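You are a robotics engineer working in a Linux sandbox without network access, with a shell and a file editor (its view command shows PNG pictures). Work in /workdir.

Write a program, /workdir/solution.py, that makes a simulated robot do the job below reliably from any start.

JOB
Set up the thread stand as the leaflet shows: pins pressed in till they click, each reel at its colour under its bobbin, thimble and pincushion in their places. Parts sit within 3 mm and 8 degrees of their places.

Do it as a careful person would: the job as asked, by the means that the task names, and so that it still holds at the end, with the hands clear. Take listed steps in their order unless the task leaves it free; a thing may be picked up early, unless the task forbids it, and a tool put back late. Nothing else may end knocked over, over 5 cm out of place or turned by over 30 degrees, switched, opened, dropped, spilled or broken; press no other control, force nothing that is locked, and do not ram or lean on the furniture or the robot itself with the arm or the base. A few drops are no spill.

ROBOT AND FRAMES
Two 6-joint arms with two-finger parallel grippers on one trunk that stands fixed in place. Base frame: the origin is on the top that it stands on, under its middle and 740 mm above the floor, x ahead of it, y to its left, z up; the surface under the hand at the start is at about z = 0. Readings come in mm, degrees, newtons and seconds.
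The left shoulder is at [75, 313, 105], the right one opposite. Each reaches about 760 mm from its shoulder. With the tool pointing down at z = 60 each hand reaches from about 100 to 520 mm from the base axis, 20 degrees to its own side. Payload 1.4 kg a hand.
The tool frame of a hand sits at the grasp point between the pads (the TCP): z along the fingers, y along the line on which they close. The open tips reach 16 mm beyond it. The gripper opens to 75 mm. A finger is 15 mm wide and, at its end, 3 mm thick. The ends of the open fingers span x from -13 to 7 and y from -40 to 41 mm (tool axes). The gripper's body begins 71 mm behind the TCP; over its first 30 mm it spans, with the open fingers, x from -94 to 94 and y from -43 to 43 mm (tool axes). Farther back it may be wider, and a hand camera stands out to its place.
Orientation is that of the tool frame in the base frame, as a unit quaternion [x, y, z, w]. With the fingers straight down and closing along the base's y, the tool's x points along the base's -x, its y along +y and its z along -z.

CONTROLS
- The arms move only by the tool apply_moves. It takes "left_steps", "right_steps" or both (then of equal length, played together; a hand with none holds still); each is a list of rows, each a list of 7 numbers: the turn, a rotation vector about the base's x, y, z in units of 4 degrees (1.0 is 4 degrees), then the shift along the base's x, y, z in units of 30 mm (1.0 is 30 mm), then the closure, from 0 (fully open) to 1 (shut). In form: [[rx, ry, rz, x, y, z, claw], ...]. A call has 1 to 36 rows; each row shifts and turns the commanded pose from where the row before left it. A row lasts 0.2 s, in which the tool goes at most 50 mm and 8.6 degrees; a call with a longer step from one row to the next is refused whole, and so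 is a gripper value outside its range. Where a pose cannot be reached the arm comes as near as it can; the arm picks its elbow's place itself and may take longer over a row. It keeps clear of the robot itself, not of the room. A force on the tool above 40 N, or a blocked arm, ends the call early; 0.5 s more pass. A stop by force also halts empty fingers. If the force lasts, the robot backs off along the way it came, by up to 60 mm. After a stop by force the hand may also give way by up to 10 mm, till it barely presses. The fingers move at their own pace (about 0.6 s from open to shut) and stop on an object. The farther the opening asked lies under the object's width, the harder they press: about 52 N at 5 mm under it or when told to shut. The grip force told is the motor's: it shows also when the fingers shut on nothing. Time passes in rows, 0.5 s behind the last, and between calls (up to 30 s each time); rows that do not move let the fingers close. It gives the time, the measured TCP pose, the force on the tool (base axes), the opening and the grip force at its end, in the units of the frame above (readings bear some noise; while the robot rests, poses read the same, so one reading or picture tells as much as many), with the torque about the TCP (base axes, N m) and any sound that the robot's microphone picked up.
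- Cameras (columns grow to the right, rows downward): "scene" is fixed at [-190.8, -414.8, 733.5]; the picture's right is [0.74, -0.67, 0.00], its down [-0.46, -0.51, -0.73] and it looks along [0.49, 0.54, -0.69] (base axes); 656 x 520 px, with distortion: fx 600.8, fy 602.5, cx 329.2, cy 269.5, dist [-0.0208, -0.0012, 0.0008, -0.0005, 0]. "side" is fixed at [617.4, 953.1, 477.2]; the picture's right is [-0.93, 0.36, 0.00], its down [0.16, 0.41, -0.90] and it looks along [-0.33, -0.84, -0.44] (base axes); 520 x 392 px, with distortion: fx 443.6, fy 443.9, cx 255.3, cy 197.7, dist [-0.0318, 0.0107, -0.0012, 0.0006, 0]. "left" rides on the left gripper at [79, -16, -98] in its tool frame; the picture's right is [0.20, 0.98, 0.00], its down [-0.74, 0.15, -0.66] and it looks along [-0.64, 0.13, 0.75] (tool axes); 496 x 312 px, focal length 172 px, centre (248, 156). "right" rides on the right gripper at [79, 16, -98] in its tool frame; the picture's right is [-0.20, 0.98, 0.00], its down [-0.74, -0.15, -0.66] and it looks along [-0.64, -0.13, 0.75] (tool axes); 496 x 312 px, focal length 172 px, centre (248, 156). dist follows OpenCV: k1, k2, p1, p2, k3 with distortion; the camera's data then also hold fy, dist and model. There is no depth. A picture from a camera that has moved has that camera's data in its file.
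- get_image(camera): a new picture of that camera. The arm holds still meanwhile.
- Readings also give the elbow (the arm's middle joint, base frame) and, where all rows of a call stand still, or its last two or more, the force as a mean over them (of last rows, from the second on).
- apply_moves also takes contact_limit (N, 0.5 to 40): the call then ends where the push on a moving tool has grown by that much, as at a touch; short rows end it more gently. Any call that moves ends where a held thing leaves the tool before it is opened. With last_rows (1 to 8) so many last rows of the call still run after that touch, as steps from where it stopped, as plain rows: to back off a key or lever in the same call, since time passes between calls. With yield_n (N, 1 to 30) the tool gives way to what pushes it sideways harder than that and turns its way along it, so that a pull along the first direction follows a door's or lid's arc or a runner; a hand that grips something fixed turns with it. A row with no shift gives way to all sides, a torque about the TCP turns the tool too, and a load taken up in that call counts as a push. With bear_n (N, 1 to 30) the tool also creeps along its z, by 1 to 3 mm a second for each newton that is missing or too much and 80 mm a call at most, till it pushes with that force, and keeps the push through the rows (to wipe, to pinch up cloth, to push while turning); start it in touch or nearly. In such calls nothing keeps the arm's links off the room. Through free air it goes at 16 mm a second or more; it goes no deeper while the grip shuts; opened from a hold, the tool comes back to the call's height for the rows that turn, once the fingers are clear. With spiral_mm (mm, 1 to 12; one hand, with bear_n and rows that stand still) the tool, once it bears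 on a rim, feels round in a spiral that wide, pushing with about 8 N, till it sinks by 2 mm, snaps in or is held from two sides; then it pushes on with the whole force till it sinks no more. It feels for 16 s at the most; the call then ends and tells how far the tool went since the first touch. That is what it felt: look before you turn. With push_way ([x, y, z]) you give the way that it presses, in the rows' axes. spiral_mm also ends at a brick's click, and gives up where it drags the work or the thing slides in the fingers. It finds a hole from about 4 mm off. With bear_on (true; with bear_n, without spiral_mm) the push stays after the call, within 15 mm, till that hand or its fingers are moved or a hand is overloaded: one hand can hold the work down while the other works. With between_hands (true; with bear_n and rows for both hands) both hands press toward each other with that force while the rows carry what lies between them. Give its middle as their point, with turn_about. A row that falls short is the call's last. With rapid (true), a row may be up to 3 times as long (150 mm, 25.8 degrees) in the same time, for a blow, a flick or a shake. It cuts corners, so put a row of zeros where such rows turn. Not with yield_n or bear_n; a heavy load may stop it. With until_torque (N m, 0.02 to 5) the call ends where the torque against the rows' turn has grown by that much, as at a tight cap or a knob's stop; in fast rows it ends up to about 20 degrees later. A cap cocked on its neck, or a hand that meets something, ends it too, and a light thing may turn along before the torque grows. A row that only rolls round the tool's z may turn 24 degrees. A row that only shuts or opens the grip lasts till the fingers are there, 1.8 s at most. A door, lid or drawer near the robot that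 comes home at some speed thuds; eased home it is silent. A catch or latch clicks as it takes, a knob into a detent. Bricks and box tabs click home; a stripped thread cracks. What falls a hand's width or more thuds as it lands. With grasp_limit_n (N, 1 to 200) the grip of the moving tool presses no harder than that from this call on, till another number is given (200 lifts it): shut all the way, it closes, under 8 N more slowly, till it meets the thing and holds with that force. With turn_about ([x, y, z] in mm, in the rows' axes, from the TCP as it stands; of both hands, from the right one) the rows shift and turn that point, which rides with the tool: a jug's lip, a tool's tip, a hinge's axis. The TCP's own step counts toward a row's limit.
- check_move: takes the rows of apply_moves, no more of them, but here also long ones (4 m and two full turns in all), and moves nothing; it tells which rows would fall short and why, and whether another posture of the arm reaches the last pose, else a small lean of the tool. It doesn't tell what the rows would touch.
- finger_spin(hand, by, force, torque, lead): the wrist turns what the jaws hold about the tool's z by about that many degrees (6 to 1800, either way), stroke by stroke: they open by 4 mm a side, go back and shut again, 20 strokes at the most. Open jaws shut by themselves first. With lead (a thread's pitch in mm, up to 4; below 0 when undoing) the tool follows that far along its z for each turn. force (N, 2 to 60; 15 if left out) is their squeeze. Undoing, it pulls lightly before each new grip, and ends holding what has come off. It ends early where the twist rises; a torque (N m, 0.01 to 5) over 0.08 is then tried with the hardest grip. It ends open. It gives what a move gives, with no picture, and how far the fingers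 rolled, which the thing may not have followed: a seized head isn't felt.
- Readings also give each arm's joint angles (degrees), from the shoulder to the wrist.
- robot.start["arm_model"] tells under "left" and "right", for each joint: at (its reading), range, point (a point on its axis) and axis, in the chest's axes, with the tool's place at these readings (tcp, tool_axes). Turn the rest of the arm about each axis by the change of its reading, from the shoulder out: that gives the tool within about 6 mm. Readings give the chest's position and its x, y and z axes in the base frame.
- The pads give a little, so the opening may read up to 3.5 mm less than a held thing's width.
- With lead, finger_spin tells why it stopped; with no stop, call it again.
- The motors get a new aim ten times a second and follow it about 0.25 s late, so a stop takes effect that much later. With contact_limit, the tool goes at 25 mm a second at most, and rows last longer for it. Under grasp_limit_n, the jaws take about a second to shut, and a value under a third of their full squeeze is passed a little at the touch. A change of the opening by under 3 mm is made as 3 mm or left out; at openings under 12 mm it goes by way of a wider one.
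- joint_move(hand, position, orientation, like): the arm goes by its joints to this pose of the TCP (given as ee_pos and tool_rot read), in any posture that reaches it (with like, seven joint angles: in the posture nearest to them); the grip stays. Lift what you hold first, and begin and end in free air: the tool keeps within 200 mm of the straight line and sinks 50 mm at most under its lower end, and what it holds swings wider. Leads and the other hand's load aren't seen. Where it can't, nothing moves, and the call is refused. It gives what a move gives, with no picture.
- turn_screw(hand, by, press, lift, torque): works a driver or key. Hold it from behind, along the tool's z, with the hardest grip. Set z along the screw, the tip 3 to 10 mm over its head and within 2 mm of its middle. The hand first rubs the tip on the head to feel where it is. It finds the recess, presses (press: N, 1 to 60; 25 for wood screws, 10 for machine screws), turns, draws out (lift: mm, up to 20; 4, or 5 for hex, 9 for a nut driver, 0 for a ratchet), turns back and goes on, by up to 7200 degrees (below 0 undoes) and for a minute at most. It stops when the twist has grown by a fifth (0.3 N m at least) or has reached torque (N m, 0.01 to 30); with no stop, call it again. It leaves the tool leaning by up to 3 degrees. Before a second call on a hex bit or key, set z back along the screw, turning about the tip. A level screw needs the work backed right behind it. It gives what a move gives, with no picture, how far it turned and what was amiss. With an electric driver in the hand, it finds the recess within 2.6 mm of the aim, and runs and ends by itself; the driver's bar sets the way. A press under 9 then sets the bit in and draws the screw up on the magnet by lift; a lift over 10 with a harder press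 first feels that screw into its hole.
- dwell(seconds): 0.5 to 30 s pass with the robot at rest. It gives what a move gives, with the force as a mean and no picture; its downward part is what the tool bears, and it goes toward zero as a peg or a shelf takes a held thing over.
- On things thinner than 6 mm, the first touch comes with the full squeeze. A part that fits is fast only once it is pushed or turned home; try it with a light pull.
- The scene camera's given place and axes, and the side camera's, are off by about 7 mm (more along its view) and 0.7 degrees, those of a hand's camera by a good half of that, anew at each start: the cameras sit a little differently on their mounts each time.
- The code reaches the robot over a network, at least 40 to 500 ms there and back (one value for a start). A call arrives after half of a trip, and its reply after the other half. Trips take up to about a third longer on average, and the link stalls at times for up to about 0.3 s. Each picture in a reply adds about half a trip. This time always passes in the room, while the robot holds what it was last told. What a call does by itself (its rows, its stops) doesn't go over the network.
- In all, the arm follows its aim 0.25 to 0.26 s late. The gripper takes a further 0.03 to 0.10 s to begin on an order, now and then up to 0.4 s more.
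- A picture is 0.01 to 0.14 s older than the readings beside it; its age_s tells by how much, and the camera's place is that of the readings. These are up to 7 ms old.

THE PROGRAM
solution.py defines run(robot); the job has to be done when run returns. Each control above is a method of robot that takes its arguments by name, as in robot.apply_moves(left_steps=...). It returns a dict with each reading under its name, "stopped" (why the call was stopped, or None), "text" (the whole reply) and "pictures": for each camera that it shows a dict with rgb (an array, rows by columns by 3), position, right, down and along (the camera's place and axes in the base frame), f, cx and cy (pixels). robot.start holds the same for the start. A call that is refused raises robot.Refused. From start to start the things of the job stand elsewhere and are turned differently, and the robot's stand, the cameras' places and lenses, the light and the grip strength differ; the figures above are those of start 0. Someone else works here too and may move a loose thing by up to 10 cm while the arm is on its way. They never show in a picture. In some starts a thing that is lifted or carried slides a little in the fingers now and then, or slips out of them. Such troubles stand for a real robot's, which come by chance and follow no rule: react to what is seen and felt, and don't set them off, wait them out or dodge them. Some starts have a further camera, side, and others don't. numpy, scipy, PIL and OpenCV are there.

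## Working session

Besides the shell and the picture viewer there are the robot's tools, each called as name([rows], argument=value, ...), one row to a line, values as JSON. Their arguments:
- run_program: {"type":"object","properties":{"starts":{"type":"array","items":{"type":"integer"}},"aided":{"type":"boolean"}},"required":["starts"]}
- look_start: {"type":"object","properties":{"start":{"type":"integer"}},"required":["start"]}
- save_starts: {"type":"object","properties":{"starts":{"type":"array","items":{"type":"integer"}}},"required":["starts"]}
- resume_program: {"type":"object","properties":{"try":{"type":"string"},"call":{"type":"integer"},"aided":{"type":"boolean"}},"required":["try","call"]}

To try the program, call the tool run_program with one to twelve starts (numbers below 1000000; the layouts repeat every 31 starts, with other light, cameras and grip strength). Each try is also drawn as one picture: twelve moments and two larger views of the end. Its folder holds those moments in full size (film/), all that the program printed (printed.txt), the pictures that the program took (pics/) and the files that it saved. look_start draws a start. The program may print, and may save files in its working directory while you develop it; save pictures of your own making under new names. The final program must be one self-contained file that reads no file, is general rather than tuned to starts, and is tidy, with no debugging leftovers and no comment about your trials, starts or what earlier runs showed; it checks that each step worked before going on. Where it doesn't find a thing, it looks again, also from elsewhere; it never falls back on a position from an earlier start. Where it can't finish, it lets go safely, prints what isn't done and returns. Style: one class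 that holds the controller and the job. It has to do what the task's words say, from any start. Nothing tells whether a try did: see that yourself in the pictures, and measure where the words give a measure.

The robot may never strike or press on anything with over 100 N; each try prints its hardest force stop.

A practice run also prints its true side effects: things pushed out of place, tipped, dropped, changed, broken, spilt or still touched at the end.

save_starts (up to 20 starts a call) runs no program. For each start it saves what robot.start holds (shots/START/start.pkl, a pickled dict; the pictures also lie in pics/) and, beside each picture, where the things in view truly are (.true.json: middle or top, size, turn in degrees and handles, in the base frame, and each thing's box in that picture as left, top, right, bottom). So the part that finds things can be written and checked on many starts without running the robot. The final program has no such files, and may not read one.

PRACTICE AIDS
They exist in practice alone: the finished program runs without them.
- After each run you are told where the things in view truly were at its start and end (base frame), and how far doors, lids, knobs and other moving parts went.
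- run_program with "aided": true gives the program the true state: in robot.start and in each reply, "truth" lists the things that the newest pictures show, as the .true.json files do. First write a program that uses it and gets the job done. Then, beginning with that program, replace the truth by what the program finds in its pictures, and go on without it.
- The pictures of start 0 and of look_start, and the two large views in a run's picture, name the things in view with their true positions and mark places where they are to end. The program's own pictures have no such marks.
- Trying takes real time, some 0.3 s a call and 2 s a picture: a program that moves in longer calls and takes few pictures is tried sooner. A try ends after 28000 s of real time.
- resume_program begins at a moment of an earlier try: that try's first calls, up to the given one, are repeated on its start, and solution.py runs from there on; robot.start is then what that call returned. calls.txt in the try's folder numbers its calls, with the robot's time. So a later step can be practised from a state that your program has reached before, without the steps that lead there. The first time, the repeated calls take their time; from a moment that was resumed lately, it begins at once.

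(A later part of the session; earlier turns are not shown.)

```bash
cd /workdir && wc -l src/*.py && cat src/0_head.py src/1_filter.py
```

```text
  269 src/0_head.py
  190 src/1_filter.py
  182 src/2_room.py
  405 src/3_vision.py
  116 src/4_motion.py
  238 src/5_job.py
   81 src/6_work.py
   38 src/dev.py
 1519 total
"""Sets up the thread stand: pins, reels, bobbins, pincushion and thimble.

One Kalman filter holds the errors of the arms and cameras and the places of all things. Every
picture corrects it, and every move is planned from it. Lengths are in mm, angles in radians.
"""
import itertools
from types import SimpleNamespace as Record

import cv2
import numpy as np
from scipy.sparse.csgraph import dijkstra
from scipy.spatial.transform import Rotation

DEG = np.pi / 180
UP = np.array([0.0, 0.0, 1.0])

# The arms. Joint angles are counted so that the same chain serves both of them.
SIDES = {"left": 1, "right": -1}
LINKS = np.array([[20, 0, 105], [0, 0, 264], [245, 0, 60], [0, 0, -74], [0, 0, 0], [-44, 0, -166.25]])
AXES = (2, 1, 1, 1, 0, 2)
MASSES = np.array([1.2, 1.0, 0.4, 0.4, 0.7])
LIMITS = np.radians([[-148, -88, -88, -178, -88, -118], [148, 118, 85, -2, 88, 118]])
PLAY = np.radians([0.32, 0.62, 0.46, 0.38, 0.38, 0.45])
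JERK = np.radians([0.05, 0.1, 0.13, 0.18, 0.18, 0.18])
STIFFNESS = np.array([80, 80, 80, 10, 10, 10.0])
PARKED = {hand: np.radians([75 * side, -33, 20, -10, 0, 0]) for hand, side in SIDES.items()}
DOWN = np.diag([-1.0, 1.0, -1.0])
FULL_GAP = 75.0

# An arm's share of the filter: joint offsets, sag, backlash, camera mount, and what these leave over.
OFFSET, SAG, LASH, MOUNT, WOBBLE = slice(0, 6), slice(6, 10), 10, slice(11, 17), slice(17, 23)
ARM_MEAN = np.r_[np.zeros(6), np.radians([0.15, 0.1, 0.8, 1.5, -0.15]), np.zeros(12)]
ARM_SPREAD = np.r_[np.radians([2.2] * 6 + [0.25, 0.3, 0.8, 1.5, 0.08]), 3.5, 2.5, 3.7,
                   np.radians([0.4] * 3 + [0.08, 0.1, 0.1, 0.15, 0.15, 0.15])]

# Colour classes after white balance: range of hue and least saturation.
TABLE_COLOUR = np.array([200.0, 192.0, 168.0])
HUES = {"red": (-10, 12, 0.35), "yellow": (40.5, 62, 0.42), "green": (90, 165, 0.25), "blue": (195, 232, 0.33),
        "purple": (245, 295, 0.22), "pink": (-55, -9, 0.2), "wood": (20, 41, 0.38), "brass": (34, 62, 0.45)}
COLOURS = ("red", "yellow", "green", "blue", "purple", "pink")

# Round things: convex parts from bottom to top, each a colour class and its (radius, height) rings.
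SHAPES = {
    "reel": [("own", [(13.9, 3.2), (13.9, 39.7)]), ("white", [(15, 39.7), (15, 42)]), (None, [(4.2, 42)])],
    "bobbin": [("own", [(10.3, 0), (10.3, 12)]), ("own", [(10.55, 12)]), (None, [(3.8, 12)])],
    "pincushion": [("wood", [(20.7, 0), (20.7, 19.4)]), ("red", [(19.4, 19.4), (20.5, 24.9), (14.6, 33), (4, 36)]),
                   (None, [(3.6, 37.6)])],
    "thimble": [("dull", [(9.4, 0), (8.2, 18)]), ("steel", [(8.2, 18), (6, 21), (0.5, 22)])],
    "pin": [("brass", [(5.5, 14.5), (5.5, 15.2)]), ("brass", [(2.5, 15.2), (2.5, 74.2), (1.4, 77.8)])],
    "dot": [("own", [(5.4, 0)])],
    "hole": [("shade", [(3.2, 0)])],
}
SIZES = {"reel": (15, 42), "bobbin": (10.5, 12), "pincushion": (21, 37), "thimble": (9.5, 22),
         "pin": (3, 79), "dot": (5.4, 0), "hole": (3.2, 0)}

# How a thing is taken: its width between the pads, and how far over its foot the fingers end.
GRIPS = {"pin": (5, 46), "reel": (29, 19), "bobbin": (21, 2.5), "pincushion": (41, 14), "thimble": (18, 5)}
GRIP_SLACK = np.array([0.8, 0.6, 0.8, DEG, 1.5 * DEG, DEG])
YAWS, TILTS = np.arange(0, 360, 7.5) * DEG, np.arange(-45, 66, 5) * DEG

# Where a hand looks around: bearing and distance from its shoulder, turn and tilt of the tool.
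LOOKOUTS = [(85, 230, 0, 10), (45, 230, 0, 10), (5, 230, 0, 10), (-35, 230, 0, 10), (-70, 200, 0, 10),
            (-50, 230, -85, 8), (-25, 330, 0, 25), (-15, 240, 85, 8), (15, 320, 0, 25), (25, 230, -85, 8),
            (60, 230, 85, 8)]

# Places in the frames of the stand and of the pins' holder.
HOLES = np.array([[x, y, z] for y, z in ((-33, 24), (41, 48)) for x in (-105, -40, 25)], float)
DOTS = HOLES + [0, -27, 0.5]
RECESS, PEG = np.array([97.0, 37.0, 38.0]), np.array([97.0, -37.0, 24.0])
SOCKETS = np.array([[x, y, 8] for y in (-25, 25) for x in (-50, 0, 50)], float)

# How a thing goes on: its foot's height over the surface when seated, how far over that it enters,
# and how far off the middle it still finds its way.
FITS = {"pin": (-14, 14, 1.3), "reel": (1.5, 63.5, 2.2), "bobbin": (43.5, 21.5, 1.9), "pincushion": (0, 10, 1.4),
        "thimble": (0, 14, 2.2)}
LEAFLET_LEAN = 28 * DEG
MAST_LEAN = -0.33


def require(condition, trouble):
    """Breaks off the step in hand unless a check holds."""
    if not condition:
        raise RuntimeError(trouble)


def turn(axis, angle):
    """Rotation matrices about one coordinate axis."""
    angle = np.asarray(angle, float)
    i, j = (axis + 1) % 3, (axis + 2) % 3
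    matrix = np.zeros(angle.shape + (3, 3))
    matrix[..., axis, axis] = 1
    matrix[..., i, i] = matrix[..., j, j] = np.cos(angle)
    matrix[..., j, i], matrix[..., i, j] = np.sin(angle), -np.sin(angle)
    return matrix


def spin(vector):
    return Rotation.from_rotvec(vector).as_matrix()


def spin_of(matrix):
    return Rotation.from_matrix(matrix).as_rotvec()


def length(vectors):
    return np.linalg.norm(vectors, axis=-1)


def unit(vectors):
    return vectors / np.maximum(length(vectors), 1e-9)[..., None]


def across(axis):
    """Two unit vectors at right angles to an axis and to each other."""
    first = unit(np.cross(axis, np.eye(3)[np.argmin(np.abs(axis))]))
    return np.stack([first, np.cross(axis, first)])


def grid(*ranges):
    return np.stack(np.meshgrid(*ranges, indexing="ij"), -1).reshape(-1, len(ranges)).astype(float)


def span(low, high, step):
    return np.linspace(low, high, int(np.ceil(abs(high - low) / step)) + 1)


def attitude(yaw, tilt):
    """Tool axes with the camera looking toward yaw and the fingers leaning that way by tilt."""
    return turn(2, yaw) @ turn(1, -np.asarray(tilt)) @ DOWN


def shoulder(hand):
    return np.array([60.0, 300.0 * SIDES[hand], 0.0])


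def chain(hand, joints):
    """The places of the joints and of the TCP, the joints' axes, and the tool's axes."""
    places, axes, frame = [shoulder(hand) + np.zeros(joints.shape[:-1] + (3,))], [], np.eye(3)
    for j, axis in enumerate(AXES):
        frame = frame @ turn(axis, joints[..., j])
        axes.append(frame[..., axis])
        places.append(places[-1] + frame @ LINKS[j])
    return np.stack(places, -2), np.stack(axes, -2), frame @ DOWN


def forward(hand, joints):
    places, _, tool = chain(hand, joints)
    return places[..., 6, :], tool


def inverse(hand, place, tool):
    """The joint angles for poses of the TCP; NaN where the arm is too short."""
    frame = tool @ DOWN
    wrist = place - frame @ LINKS[5] - shoulder(hand)
    swing = np.arctan2(wrist[..., 1], wrist[..., 0])
    rest = turn(2, -swing) @ frame
    pitch = np.arctan2(rest[..., 0, 2], rest[..., 2, 2])
    out = length(wrist[..., :2]) - LINKS[3, 2] * np.sin(pitch) - LINKS[0, 0]
    up = wrist[..., 2] - LINKS[3, 2] * np.cos(pitch) - LINKS[0, 2]
    reach, upper, fore = np.hypot(out, up), length(LINKS[1]), length(LINKS[2])
    with np.errstate(invalid="ignore"):
        lift = np.arctan2(out, up) - np.arccos((reach ** 2 + upper ** 2 - fore ** 2) / (2 * reach * upper))
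        elbow = np.arccos((reach ** 2 - upper ** 2 - fore ** 2) / (2 * upper * fore))
    elbow = elbow - np.arctan2(LINKS[2, 0], LINKS[2, 2])
    return np.stack([swing, lift, elbow, pitch - lift - elbow, np.arcsin(np.clip(-rest[..., 1, 2], -1, 1)),
                     np.arctan2(rest[..., 1, 0], rest[..., 1, 1])], -1)


def gravity(hand, joints):
    """The torques, in N m, of the arm's own weight on its second to fifth joint."""
    places, axes, tool = chain(hand, joints)
    centres = np.stack([places[..., 1:3, :].mean(-2), places[..., 2:4, :].mean(-2), places[..., 3, :],
                        places[..., 4, :], places[..., 5, :] + tool @ [10, 0, 70]], -2)
    levers = np.stack([MASSES[j:] @ (centres[..., j:, :] - places[..., j + 1, None, :]) for j in range(4)], -2)
    return (np.cross(levers, -0.00981 * UP) * axes[..., 1:5, :]).sum(-1)


def camera_mount(hand):
    """The nominal place and axes of a hand's camera in its tool frame."""
    side = SIDES[hand]
    along, right = unit(np.array([-0.6428, 0.1328 * side, 0.7545])), np.array([0.2029 * side, 0.9792, 0])
    down = unit(np.cross(along, right))
    return np.array([78.5, -16.2 * side, -97.7]), np.stack([np.cross(down, along), down, along], 1)


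def finger(gap, side):
    """Points on the faces of one finger, in the tool frame."""
    points = []
    for z in span(16, -62, 6):
        rear = np.interp(-z, [-16, 28, 45], [-13, -58, -95])
        inner, outer = 0.06 * max(-z, 0), np.interp(-z, [-16, 10, 50], [3, 7.5, 24.5])
        points += [grid(span(rear, 7, 7), [inner, outer], [z]), grid([rear, 7], span(inner, outer, 6)[1:-1], [z])]
    return (np.concatenate(points) + [0, gap / 2, 0]) * [1, side, 1]


def prism(x, y, top, radius=0.0, half=(0.0, 0.0), yaw=0.0, bottom=0.0, slope=0.0):
    """An upright solid on a rounded rectangle. Its top may slope along its own x."""
    return [x, y, yaw, half[0], half[1], radius, bottom, top, slope]


def prism_distance(points, solid, flat=False):
    """The signed distance of points from prisms, or with flat from their footprints."""
    x, y, yaw, half_x, half_y, radius, bottom, top, slope = np.transpose(solid)
    dx, dy = points[..., 0] - x, points[..., 1] - y
    along, aside = dx * np.cos(yaw) + dy * np.sin(yaw), dy * np.cos(yaw) - dx * np.sin(yaw)
    a, b = np.abs(along) - half_x, np.abs(aside) - half_y
    level = np.hypot(np.maximum(a, 0), np.maximum(b, 0)) + np.minimum(np.maximum(a, b), 0) - radius
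    if flat:
        return level
    over = np.maximum((points[..., 2] - top - slope * along) / np.hypot(1, slope), bottom - points[..., 2])
    return np.where((level > 0) & (over > 0) & (slope == 0), np.hypot(level, over), np.maximum(level, over))


def prism_corners(solid):
    x, y, yaw, half_x, half_y, radius, bottom, top, slope = solid
    angles = (np.arange(16) + 0.5) * np.pi / 8
    rim = np.c_[np.cos(angles), np.sin(angles)]
    rim = rim * radius + np.sign(rim) * [half_x, half_y]
    corners = np.r_[np.c_[rim, np.full(16, bottom)], np.c_[rim, top + slope * rim[:, 0]]]
    return corners @ turn(2, yaw).T + [x, y, 0]


def project(view, points):
    """The pixels of points; NaN for those far outside the field of view."""
    local = (points - view.place) @ view.axes
    with np.errstate(invalid="ignore"):
        flat = local[..., :2] / np.where(local[..., 2:] > 0.25 * length(local)[..., None], local[..., 2:], np.nan)
    return (flat * distortion(view, flat) + skew(view, flat)) * view.focal + view.centre


def distortion(view, flat):
    square = np.minimum((flat ** 2).sum(-1, keepdims=True), 1.0)
    return 1 + view.lens[0] * square + view.lens[1] * square ** 2


def skew(view, flat):
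    pull = view.lens[[3, 2]]
    return 2 * flat * (flat @ pull)[..., None] + pull * (flat ** 2).sum(-1, keepdims=True)


def ray(view, pixels):
    """The directions in which pixels look, scaled to unit depth."""
    seen = flat = (np.asarray(pixels, float) - view.centre) / view.focal
    for _ in range(3):
        flat = (seen - skew(view, flat)) / distortion(view, flat)
    return np.concatenate([flat, np.ones(flat.shape[:-1] + (1,))], -1) @ view.axes.T


def at_height(view, pixels, height):
    """Where the rays of pixels meet a level plane."""
    way = ray(view, pixels)
    return view.place + way * ((height - view.place[2]) / np.minimum(way[..., 2], -1e-3))[..., None]


def sample(image, pixels):
    """Bilinear samples of an image on a two-dimensional array of pixels; zero outside."""
    return cv2.remap(image, np.nan_to_num(pixels, nan=-9).astype(np.float32), None, cv2.INTER_LINEAR)


def paint(mask, pixels, value=1, margin=0):
    """Fills the convex hull of pixels."""
    pixels = pixels[np.isfinite(pixels[:, 0])]
    if len(pixels) > 2:
        hull = np.round(cv2.convexHull(pixels.astype(np.float32)) * 16).astype(np.int32)
        cv2.fillConvexPoly(mask, hull, value, shift=4)
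        if margin:
            cv2.polylines(mask, [hull], True, value, 2 * margin, shift=4)
    return mask


class ThreadStandJob:
    """The controller and the job."""

    def __init__(self, robot):
        self.robot = robot
        self.random = np.random.default_rng(0)
        self.state, self.spread = np.zeros(0), np.zeros((0, 0))
        self.cameras = {name: self.add_state(np.zeros(6), [5, 5, 6] + [0.55 * DEG] * 3)
                        for name in robot.start["pictures"] if name not in SIDES}
        self.gains, self.heard = {}, ""
        self.arms = {}
        for hand in SIDES:
            joints = self.read_joints(hand, robot.start)
            self.arms[hand] = Record(
                slot=self.add_state(ARM_MEAN, ARM_SPREAD), joints=joints, command=joints.copy(), bias=np.zeros(6),
                way=np.zeros(6), gap=FULL_GAP, opening=FULL_GAP, load=None, tips_seen=0, in_step=False)
        self.stand, self.holder, self.leaflet = (self.add_frame() for _ in range(3))
        self.dots = [self.add_thing("dot", c, self.stand, place) for c, place in zip(COLOURS, DOTS)]
        self.holes = [self.add_thing("hole", c, self.stand, place) for c, place in zip(COLOURS, HOLES)]
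        self.pins = [self.add_thing("pin", None, self.holder, place, f"pin {k + 1}") for k, place in enumerate(SOCKETS)]
        self.reels = [self.add_thing("reel", c) for c in COLOURS]
        self.bobbins = [self.add_thing("bobbin", c) for c in COLOURS]
        self.cushion, self.thimble = self.add_thing("pincushion"), self.add_thing("thimble")
        self.parts = self.pins + self.reels + self.bobbins + [self.cushion, self.thimble]
        self.things = self.parts + self.dots + self.holes

    # ---------------------------------------------------------------- the filter

    def add_state(self, mean, spread):
        first = len(self.state)
        self.state = np.r_[self.state, mean]
        self.spread = np.pad(self.spread, (0, len(mean)))
        self.spread[first:, first:] = np.diag(np.square(spread))
        return slice(first, len(self.state))

    def add_frame(self):
        """A place and turn on the table."""
        return Record(slot=self.add_state(np.zeros(3), np.ones(3)), known=False)

    def set_frame(self, frame, pose, spread):
        self.state[frame.slot] = pose
        self.spread[frame.slot], self.spread[:, frame.slot] = 0, 0
        self.spread[frame.slot, frame.slot] = np.diag(np.square(spread))
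        frame.known = True

    def loosen(self, frame, shift, angle=0.0):
        self.spread[frame.slot, frame.slot] += np.diag(np.square([shift, shift, angle]))

    def add_thing(self, kind, colour=None, frame=None, foot=(0, 0, 0), name=None):
        """A round thing: the middle of its foot and its axis, in a frame or in the hand that holds it."""
        own = self.add_frame() if kind not in ("dot", "hole") else None
        return Record(name=name or f"{colour or 'the'} {kind}", kind=kind, colour=colour, own=own,
                      frame=frame or own, foot=np.array(foot, float), axis=UP, hand=None, done=False,
                      radius=SIZES[kind][0], height=SIZES[kind][1], sightings=0, misses=0, tried=[])

    def frame_pose(self, frame):
        x, y, yaw = self.state[frame.slot]
        return np.array([x, y, 0.0]), turn(2, yaw)

    def in_frame(self, frame, points):
        place, axes = self.frame_pose(frame)
        return place + points @ axes.T

    def pose_of(self, thing):
        place, axes = self.tool_pose(thing.hand) if thing.hand else self.frame_pose(thing.frame)
        return place + axes @ thing.foot, axes @ thing.axis

    def middle_of(self, thing):
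        foot, axis = self.pose_of(thing)
        return foot + axis * thing.height / 2

    def error_model(self, hand, joints):
        """How the errors of the joints follow from an arm's share of the filter."""
        model = np.zeros(joints.shape + ARM_MEAN.shape)
        model[..., OFFSET] = model[..., WOBBLE] = np.eye(6)
        model[..., 1:5, SAG] = gravity(hand, joints)[..., None] * np.eye(4)
        model[..., 0, LASH] = self.arms[hand].way[0]
        return model

    def joint_error(self, hand, joints):
        return self.error_model(hand, joints) @ self.state[self.arms[hand].slot]

    def true_joints(self, hand):
        joints = self.arms[hand].joints
        return joints + self.joint_error(hand, joints)

    def motor_joints(self, hand, joints):
        return joints - self.joint_error(hand, joints - self.joint_error(hand, joints))

    def tool_pose(self, hand):
        return forward(hand, self.true_joints(hand))

    @staticmethod
    def read_joints(hand, reply):
        """The motors' angles from the joint readings, refined by the finer reading of the TCP."""
        side, read = SIDES[hand], reply[f"{hand}_joint angles"]
        joints = np.radians([-side * read[0], read[1], read[3] - 90, read[4] - 90, side * (read[5] - 90),
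                             side * read[6]])
        places, axes, tool = chain(hand, joints)
        read_tool = Rotation.from_quat(reply[f"{hand}_tool_rot"]).as_matrix()
        slope = np.r_[np.cross(axes, places[6] - places[:6]).T / 0.1, axes.T / 0.001, np.eye(6) / 0.001]
        miss = np.r_[(reply[f"{hand}_ee_pos"] - places[6]) / 0.1, spin_of(read_tool @ tool.T) / 0.001, np.zeros(6)]
        return joints + np.linalg.lstsq(slope, miss, rcond=None)[0]

    def take_readings(self, reply):
        self.reply, self.heard = reply, self.heard + str(reply.get("heard", ""))
        for hand, arm in self.arms.items():
            joints = self.read_joints(hand, reply)
            moved = joints - arm.joints
            arm.way = np.where(np.abs(moved) > 0.12 * DEG, np.sign(moved), arm.way)
            arm.joints, arm.gap = joints, reply[f"{hand}_finger_gap"]
            if length(moved) > 0.15 * DEG:
                keep = 0.93 * np.exp(-length(moved) / (25 * DEG))
                index = np.arange(len(self.state))[arm.slot][WOBBLE]
                self.state[index] *= keep
                self.spread[index] *= keep
                self.spread[:, index] *= keep
                self.spread[index, index] += (1 - keep ** 2) * ARM_SPREAD[WOBBLE] ** 2

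    def aim(self, view):
        """Sets a view's pose from the filter, and the slope of its shift and turn over the state."""
        view.slope = np.zeros((6, len(self.state)))
        if view.name in self.cameras:
            slot = self.cameras[view.name]
            view.place, view.axes = view.told[0] + self.state[slot][:3], spin(self.state[slot][3:]) @ view.told[1]
            view.slope[:, slot] = np.eye(6)
            return
        slot = self.arms[view.name].slot
        model, error = self.error_model(view.name, view.joints), self.state[slot]
        places, axes, tool = chain(view.name, view.joints + model @ error)
        mount = camera_mount(view.name)
        view.tool = places[6], tool
        view.place = places[6] + tool @ (mount[0] + error[MOUNT][:3])
        view.axes = tool @ spin(error[MOUNT][3:]) @ mount[1]
        slope = np.r_[np.cross(axes, view.place - places[:6]).T, axes.T] @ model
        slope[:, MOUNT] = np.kron(np.eye(2), tool)
        view.slope[:, slot] = slope

    def predict(self, view, frame, point):
        """A point of a frame, or else of the view's tool, in the camera's axes, with its slope."""
        slope = view.slope.copy()
        if frame:
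            place, axes = self.frame_pose(frame)
            slope[:3, frame.slot] -= np.c_[np.eye(3)[:, :2], np.cross(UP, axes @ point)]
        else:
            place, axes = view.tool
            slope[:, self.arms[view.name].slot][:, np.r_[OFFSET, SAG, LASH, WOBBLE]] = 0
        sight = place + axes @ point - view.place
        return sight @ view.axes, view.axes.T @ (np.cross(sight, slope[3:].T).T - slope[:3])

    def correct(self, view, sightings):
        """Corrects the filter by sightings of points, leaving out those that the rest contradict."""
        prior, kept = self.state.copy(), list(sightings)
        for _ in range(3):
            self.aim(view)
            if not kept:
                return kept
            slopes, misses = [], []
            for sighting in kept:
                expected, slope = self.predict(view, sighting.frame, sighting.point)
                slopes.append(sighting.weight @ slope)
                misses.append(sighting.weight @ (sighting.seen - expected + slope @ (self.state - prior)))
            while kept:
                slope, miss = np.concatenate(slopes), np.concatenate(misses)
                trust = np.linalg.inv(slope @ self.spread @ slope.T + np.eye(len(miss)))
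                pull, count = (trust @ miss).reshape(-1, 3), np.arange(len(kept))
                blocks = trust.reshape(len(kept), 3, -1, 3)[count, :, count]
                surprise = (pull * np.linalg.solve(blocks, pull[..., None])[..., 0]).sum(1)
                worst = np.argmax(surprise)
                if surprise[worst] < 20:
                    break
                del kept[worst], slopes[worst], misses[worst]
            gain = self.spread @ slope.T @ trust
            self.state = prior + gain @ miss if kept else prior
        if kept:
            spread = self.spread - gain @ slope @ self.spread
            self.spread = (spread + spread.T) / 2
        self.aim(view)
        return kept

    @staticmethod
    def sighting(view, frame, point, seen, scatter, pixels, thing=None):
        """A point of a frame, seen at a place with the given covariance and an error in pixels."""
        sight = seen - view.place
        scatter = scatter + np.eye(3) * (pixels * (sight @ view.axes[:, 2]) / view.focal[0]) ** 2
        scatter = scatter + np.outer(sight, sight) * 0.02 ** 2
        weight = np.linalg.inv(np.linalg.cholesky(view.axes.T @ scatter @ view.axes))
        return Record(frame=frame, point=point, seen=sight @ view.axes, weight=weight, thing=thing)
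```

```bash
cd /workdir && cat src/2_room.py
```

```text
    # ---------------------------------------------------------------- the room

    def solids(self, leave_out=()):
        """What stands on the table, as prisms, with the frame or thing that each belongs to."""
        found = [(None, prism(0, 0, 58, 55)), (None, prism(0, 0, 100, 38))]
        found += [(None, prism(MAST_LEAN * (z - 60), 0, z + 20, 27, bottom=z - 20)) for z in range(120, 900, 40)]
        for hand in SIDES:
            x, y, _ = shoulder(hand)
            found += [(None, prism(x, y, 5, half=(38, 100))), (None, prism(x, y, 150, 48))]

        def block(frame, middle, top, half, **more):
            if frame.known:
                x, y, _ = self.in_frame(frame, np.array([*middle, 0]))
                found.append((frame, prism(x, y, top, half=half, yaw=self.state[frame.slot][2], **more)))

        block(self.stand, (0, 0), 24, (135, 73.5))
        block(self.stand, (0, 36.5), 48, (135, 37), bottom=24)
        block(self.stand, PEG[:2], 38, (0, 0), radius=5.5, bottom=24)
        block(self.holder, (0, 0), 20, (75, 45))
        block(self.leaflet, (72, 0), 139, (72, 213), slope=1 / np.tan(LEAFLET_LEAN))
        block(self.leaflet, (190, 0), 139, (46, 213), slope=-3.0)
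        for thing in self.parts:
            if thing.frame.known and not thing.hand and thing not in leave_out:
                foot, axis = self.pose_of(thing)
                x, y, z = foot + axis * thing.height / 2
                rise = abs(axis[2]) * thing.height / 2 + length(axis[:2]) * thing.radius
                half = length(axis[:2]) * thing.height / 2
                found.append((thing, prism(x, y, z + rise, thing.radius, (max(half - thing.radius / 2, 0), 0),
                                           np.arctan2(axis[1], axis[0]), z - rise)))
        return [owner for owner, _ in found], np.array([solid for _, solid in found])

    def arm_balls(self, hand, joints):
        """Balls (x, y, z, radius) that cover an arm's links from the shoulder to the wrist."""
        places, _, tool = chain(hand, joints)
        balls = [(places[..., 1, :] + (places[..., 2, :] - places[..., 1, :]) * s, r)
                 for s, r in zip(span(0, 1, 1 / 6), (58, 44, 42, 42, 42, 55, 70))]
        balls += [(places[..., 2, :] + (places[..., 3, :] - places[..., 2, :]) * s, 48) for s in span(0.2, 1, 0.2)]
        balls += [(places[..., 6, :] + tool @ [-44, 0, z], r) for z, r in ((-205, 44), (-166, 44), (-120, 34))]
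        return np.stack([np.concatenate([p, np.full(p.shape[:-1] + (1,), r)], -1) for p, r in balls], -2)

    @staticmethod
    def hand_parts(hand, gap):
        """Points on the two fingers, the gripper's body and its camera, in the tool frame."""
        body = np.r_[grid(span(-92, 2, 8), span(-48, 48, 8), [-62]), grid([-92, 2], span(-48, 48, 8), [-75, -88]),
                     grid(span(-92, 2, 8), [-48, 48], [-75, -88])]
        camera = np.r_[grid(span(63, 97, 7), span(-20, 20, 7) - 16 * SIDES[hand], [-82, -116]),
                       grid(span(0, 60, 8), [-8 * SIDES[hand]], [-112])]
        return [finger(gap, 1), finger(gap, -1), body, camera]

    def clearance(self, hand, joints, gap, solids, floor=None, load=None, coarse=False):
        """How far an arm, in each of several postures, stays from the table, the solids and the robot.

        The fingertips may come close to a floor; the other arm counts as parked when one is given.
        """
        parts = self.hand_parts(hand, gap)
        finger_points = len(parts[0]) + len(parts[1])
        if load:
            rings = grid(span(0, load.height, 6), np.arange(8) * np.pi / 4)
            parts.append(load.foot + rings[:, :1] * load.axis
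                         + load.radius * np.c_[np.cos(rings[:, 1]), np.sin(rings[:, 1])] @ across(load.axis))
        places, _, tool = chain(hand, joints)
        local = np.concatenate(parts)[::2 if coarse else 1]
        points = places[:, 6, None] + local @ np.swapaxes(tool, 1, 2)
        if floor is not None:
            tips = points[:, :finger_points, 2]
            tips[(tips > floor + 1) & (tips < floor + 10)] = floor + 10
        least = np.minimum(points[..., 2].min(1) - min(floor or 0, 0), 40)
        balls = self.arm_balls(hand, joints)
        other = next(name for name in SIDES if name != hand)
        far_joints = self.true_joints(other) if floor is None else PARKED[other]
        far_place, far_tool = forward(other, far_joints)
        far = np.r_[self.arm_balls(other, far_joints), [[*far_place + far_tool @ [-20, 0, -55], 105]]]
        hand_ball = np.c_[places[:, 6] + tool @ [-20, 0, -55], np.full(len(joints), 105)]
        moving = np.concatenate([balls[:, 3:], hand_ball[:, None]], 1)[:, :, None]
        least = np.minimum(least, (length(moving[..., :3] - far[:, :3]) - moving[..., 3] - far[:, 3]).min((1, 2)))
        for ball in np.swapaxes(balls[:, :5], 0, 1):
            close = length(ball[:, :3] - hand_ball[:, :3]) < 230
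            apart = length(points[close, ::2] - ball[close, None, :3]).min(1) - ball[close, 3]
            least[close] = np.minimum(least[close], apart)
        low, high = points.min(1), points.max(1)
        for solid in solids:
            extent, top = np.hypot(solid[3], solid[4]) + solid[5] + 30, solid[7] + abs(solid[8]) * solid[3]
            close = ((low[:, :2] < solid[:2] + extent) & (high[:, :2] > solid[:2] - extent)).all(1)
            close &= (low[:, 2] < top + 30) & (high[:, 2] > solid[6] - 30)
            if close.any():
                least[close] = np.minimum(least[close], prism_distance(points[close], solid).min(1))
        links = balls[:, 5:]
        tall = solids[solids[:, 7] + np.abs(solids[:, 8]) * solids[:, 3] > (links[..., 2] - links[..., 3]).min() - 30]
        return np.minimum(least, (prism_distance(links[..., None, :3], tall) - links[..., 3:]).min((1, 2)))

    def leeway(self, hand, joints):
        """How far postures are from the ends of the joints, a straight elbow and a wrist over the shoulder."""
        valid = np.isfinite(joints).all(-1)
        joints = np.nan_to_num(joints)
        motors = self.motor_joints(hand, joints) + self.arms[hand].bias
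        margin = np.minimum(np.minimum(motors - LIMITS[0], LIMITS[1] - motors).min(-1), motors[..., 2] + 62 * DEG)
        wrist = chain(hand, motors)[0][..., 4, :2] - shoulder(hand)[:2]
        out = wrist[..., 0] * np.cos(motors[..., 0]) + wrist[..., 1] * np.sin(motors[..., 0])
        return np.where(valid & (out > 70), margin, -1.0)

    # ---------------------------------------------------------------- plans

    def route(self, hand, goal, margin=16):
        """The postures of a short way to a goal posture that keeps clear of everything, or None."""
        arm, solids, start = self.arms[hand], self.solids()[1], self.true_joints(hand)
        gap = arm.gap if arm.load else max(arm.gap, arm.opening)
        ends = np.array([start, goal])
        end_places, tight = forward(hand, ends)[0], self.clearance(hand, ends, gap, solids, None, arm.load, True)

        def free(joints):
            away = length(forward(hand, joints)[0][:, None] - end_places)
            needed = np.minimum(margin, (tight - 1.5 + 0.15 * away).min(1))
            return ((self.clearance(hand, joints, gap, solids, None, arm.load, True) >= needed)
                    & (self.leeway(hand, joints) > min(DEG, self.leeway(hand, ends).min() - DEG)))

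        steps = np.abs(goal - start).max() / (1.5 * DEG)
        if free(np.linspace(start, goal, int(steps) + 3)).all():
            return ends
        lifts = np.zeros((11, 6))
        lifts[:, 1:4] = np.radians([[-6, 0, 0], [-12, 0, 0], [-20, 0, 0], [-30, 0, 0], [0, -10, 0], [0, -22, 0],
                                    [-14, 10, 0], [-28, 18, 0], [-42, 22, 0], [8, -20, 8], [0, -12, -14]])
        shares = self.random.uniform(-0.15, 1.15, (90, 6))
        spread = start + shares * (goal - start)
        spread[:, 0] += self.random.normal(0, 12 * DEG, 90)
        spread[:, 1:4] = self.random.uniform(np.radians([-45, -35, -40]), np.radians([15, 25, -7]), (90, 3))
        nodes = np.r_[start + lifts, goal + lifts, spread]
        nodes = np.r_[ends, nodes[free(nodes)]]
        costs = length((nodes[:, None] - nodes) * [1, 1.2, 1.2, 0.7, 0.6, 0.4]) + 0.15
        costs[0, 1] = costs[1, 0] = 0
        checked = set()
        for _ in range(250):
            before = dijkstra(costs, indices=0, return_predecessors=True)[1]
            if before[1] < 0:
                break
            way = [1]
            while way[0]:
                way.insert(0, before[way[0]])
            for a, b in zip(way, way[1:]):
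                if (a, b) not in checked:
                    steps = np.abs(nodes[b] - nodes[a]).max() / (1.5 * DEG)
                    if not free(np.linspace(nodes[a], nodes[b], int(steps) + 3)).all():
                        costs[a, b] = costs[b, a] = 0
                        break
                    checked.add((a, b))
            else:
                return nodes[way]
        return None

    @staticmethod
    def holds(thing):
        """For each tilt, the tool's axes with the thing upright, and the thing's foot in the tool frame."""
        tools = attitude(0, TILTS)
        up = tools[:, 2]
        pad = np.c_[-3 + 6 * np.clip(TILTS / (40 * DEG), -1, 1), np.zeros_like(TILTS), np.full(len(TILTS), 11)]
        lowest = np.minimum(up @ [7, 0, 16], up @ [-13, 0, 16])
        return tools, pad - up * (GRIPS[thing.kind][1] + (pad * up).sum(1) - lowest)[:, None]

    def stances(self, hand, thing, holds, foot, rise, gap, leave_out=()):
        """The cost of each hold and yaw for having a thing upright at a place, and for lifting it off."""
        tools = turn(2, YAWS) @ holds[0][:, None]
        places = foot - (tools @ holds[1][:, None, :, None])[..., 0]
        low, high = inverse(hand, places, tools), inverse(hand, places + rise * UP, tools)
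        leeway = np.minimum(self.leeway(hand, low), self.leeway(hand, high))
        good, cost = leeway > 2.5 * DEG, np.full(leeway.shape, np.inf)
        if good.any():
            owners, solids = self.solids([thing, *leave_out])
            clear = np.minimum(self.clearance(hand, low[good], gap, solids, foot[2]),
                               self.clearance(hand, high[good], gap, solids, foot[2]))
            if min(length(foot[:2]), length((foot - shoulder(hand))[:2])) < 260:
                body = solids[[owner is None for owner in owners]]
                for joints in (low[good], high[good]):
                    room = self.clearance(hand, self.motor_joints(hand, joints), gap, body, -100)
                    clear = np.minimum(clear, room - 3)
            cost[good] = (np.where(clear > 1.5, np.maximum(10 - clear, 0) ** 2 / 6, np.inf)
                          + np.maximum(7 - leeway[good] / DEG, 0) ** 2 / 12
                          + (low[good, 4] / (45 * DEG)) ** 2 + (low[good, 5] / (110 * DEG)) ** 2
                          + (np.maximum(-low[good, 2] - 30 * DEG, 0) / (25 * DEG)) ** 2)
        for used, tool, place in thing.tried:
            if used == hand and length(place - foot) < 15:
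                cost += 8 * np.exp(-((tools - tool) ** 2).sum((-1, -2)) / 0.3)
        return cost, tools
```

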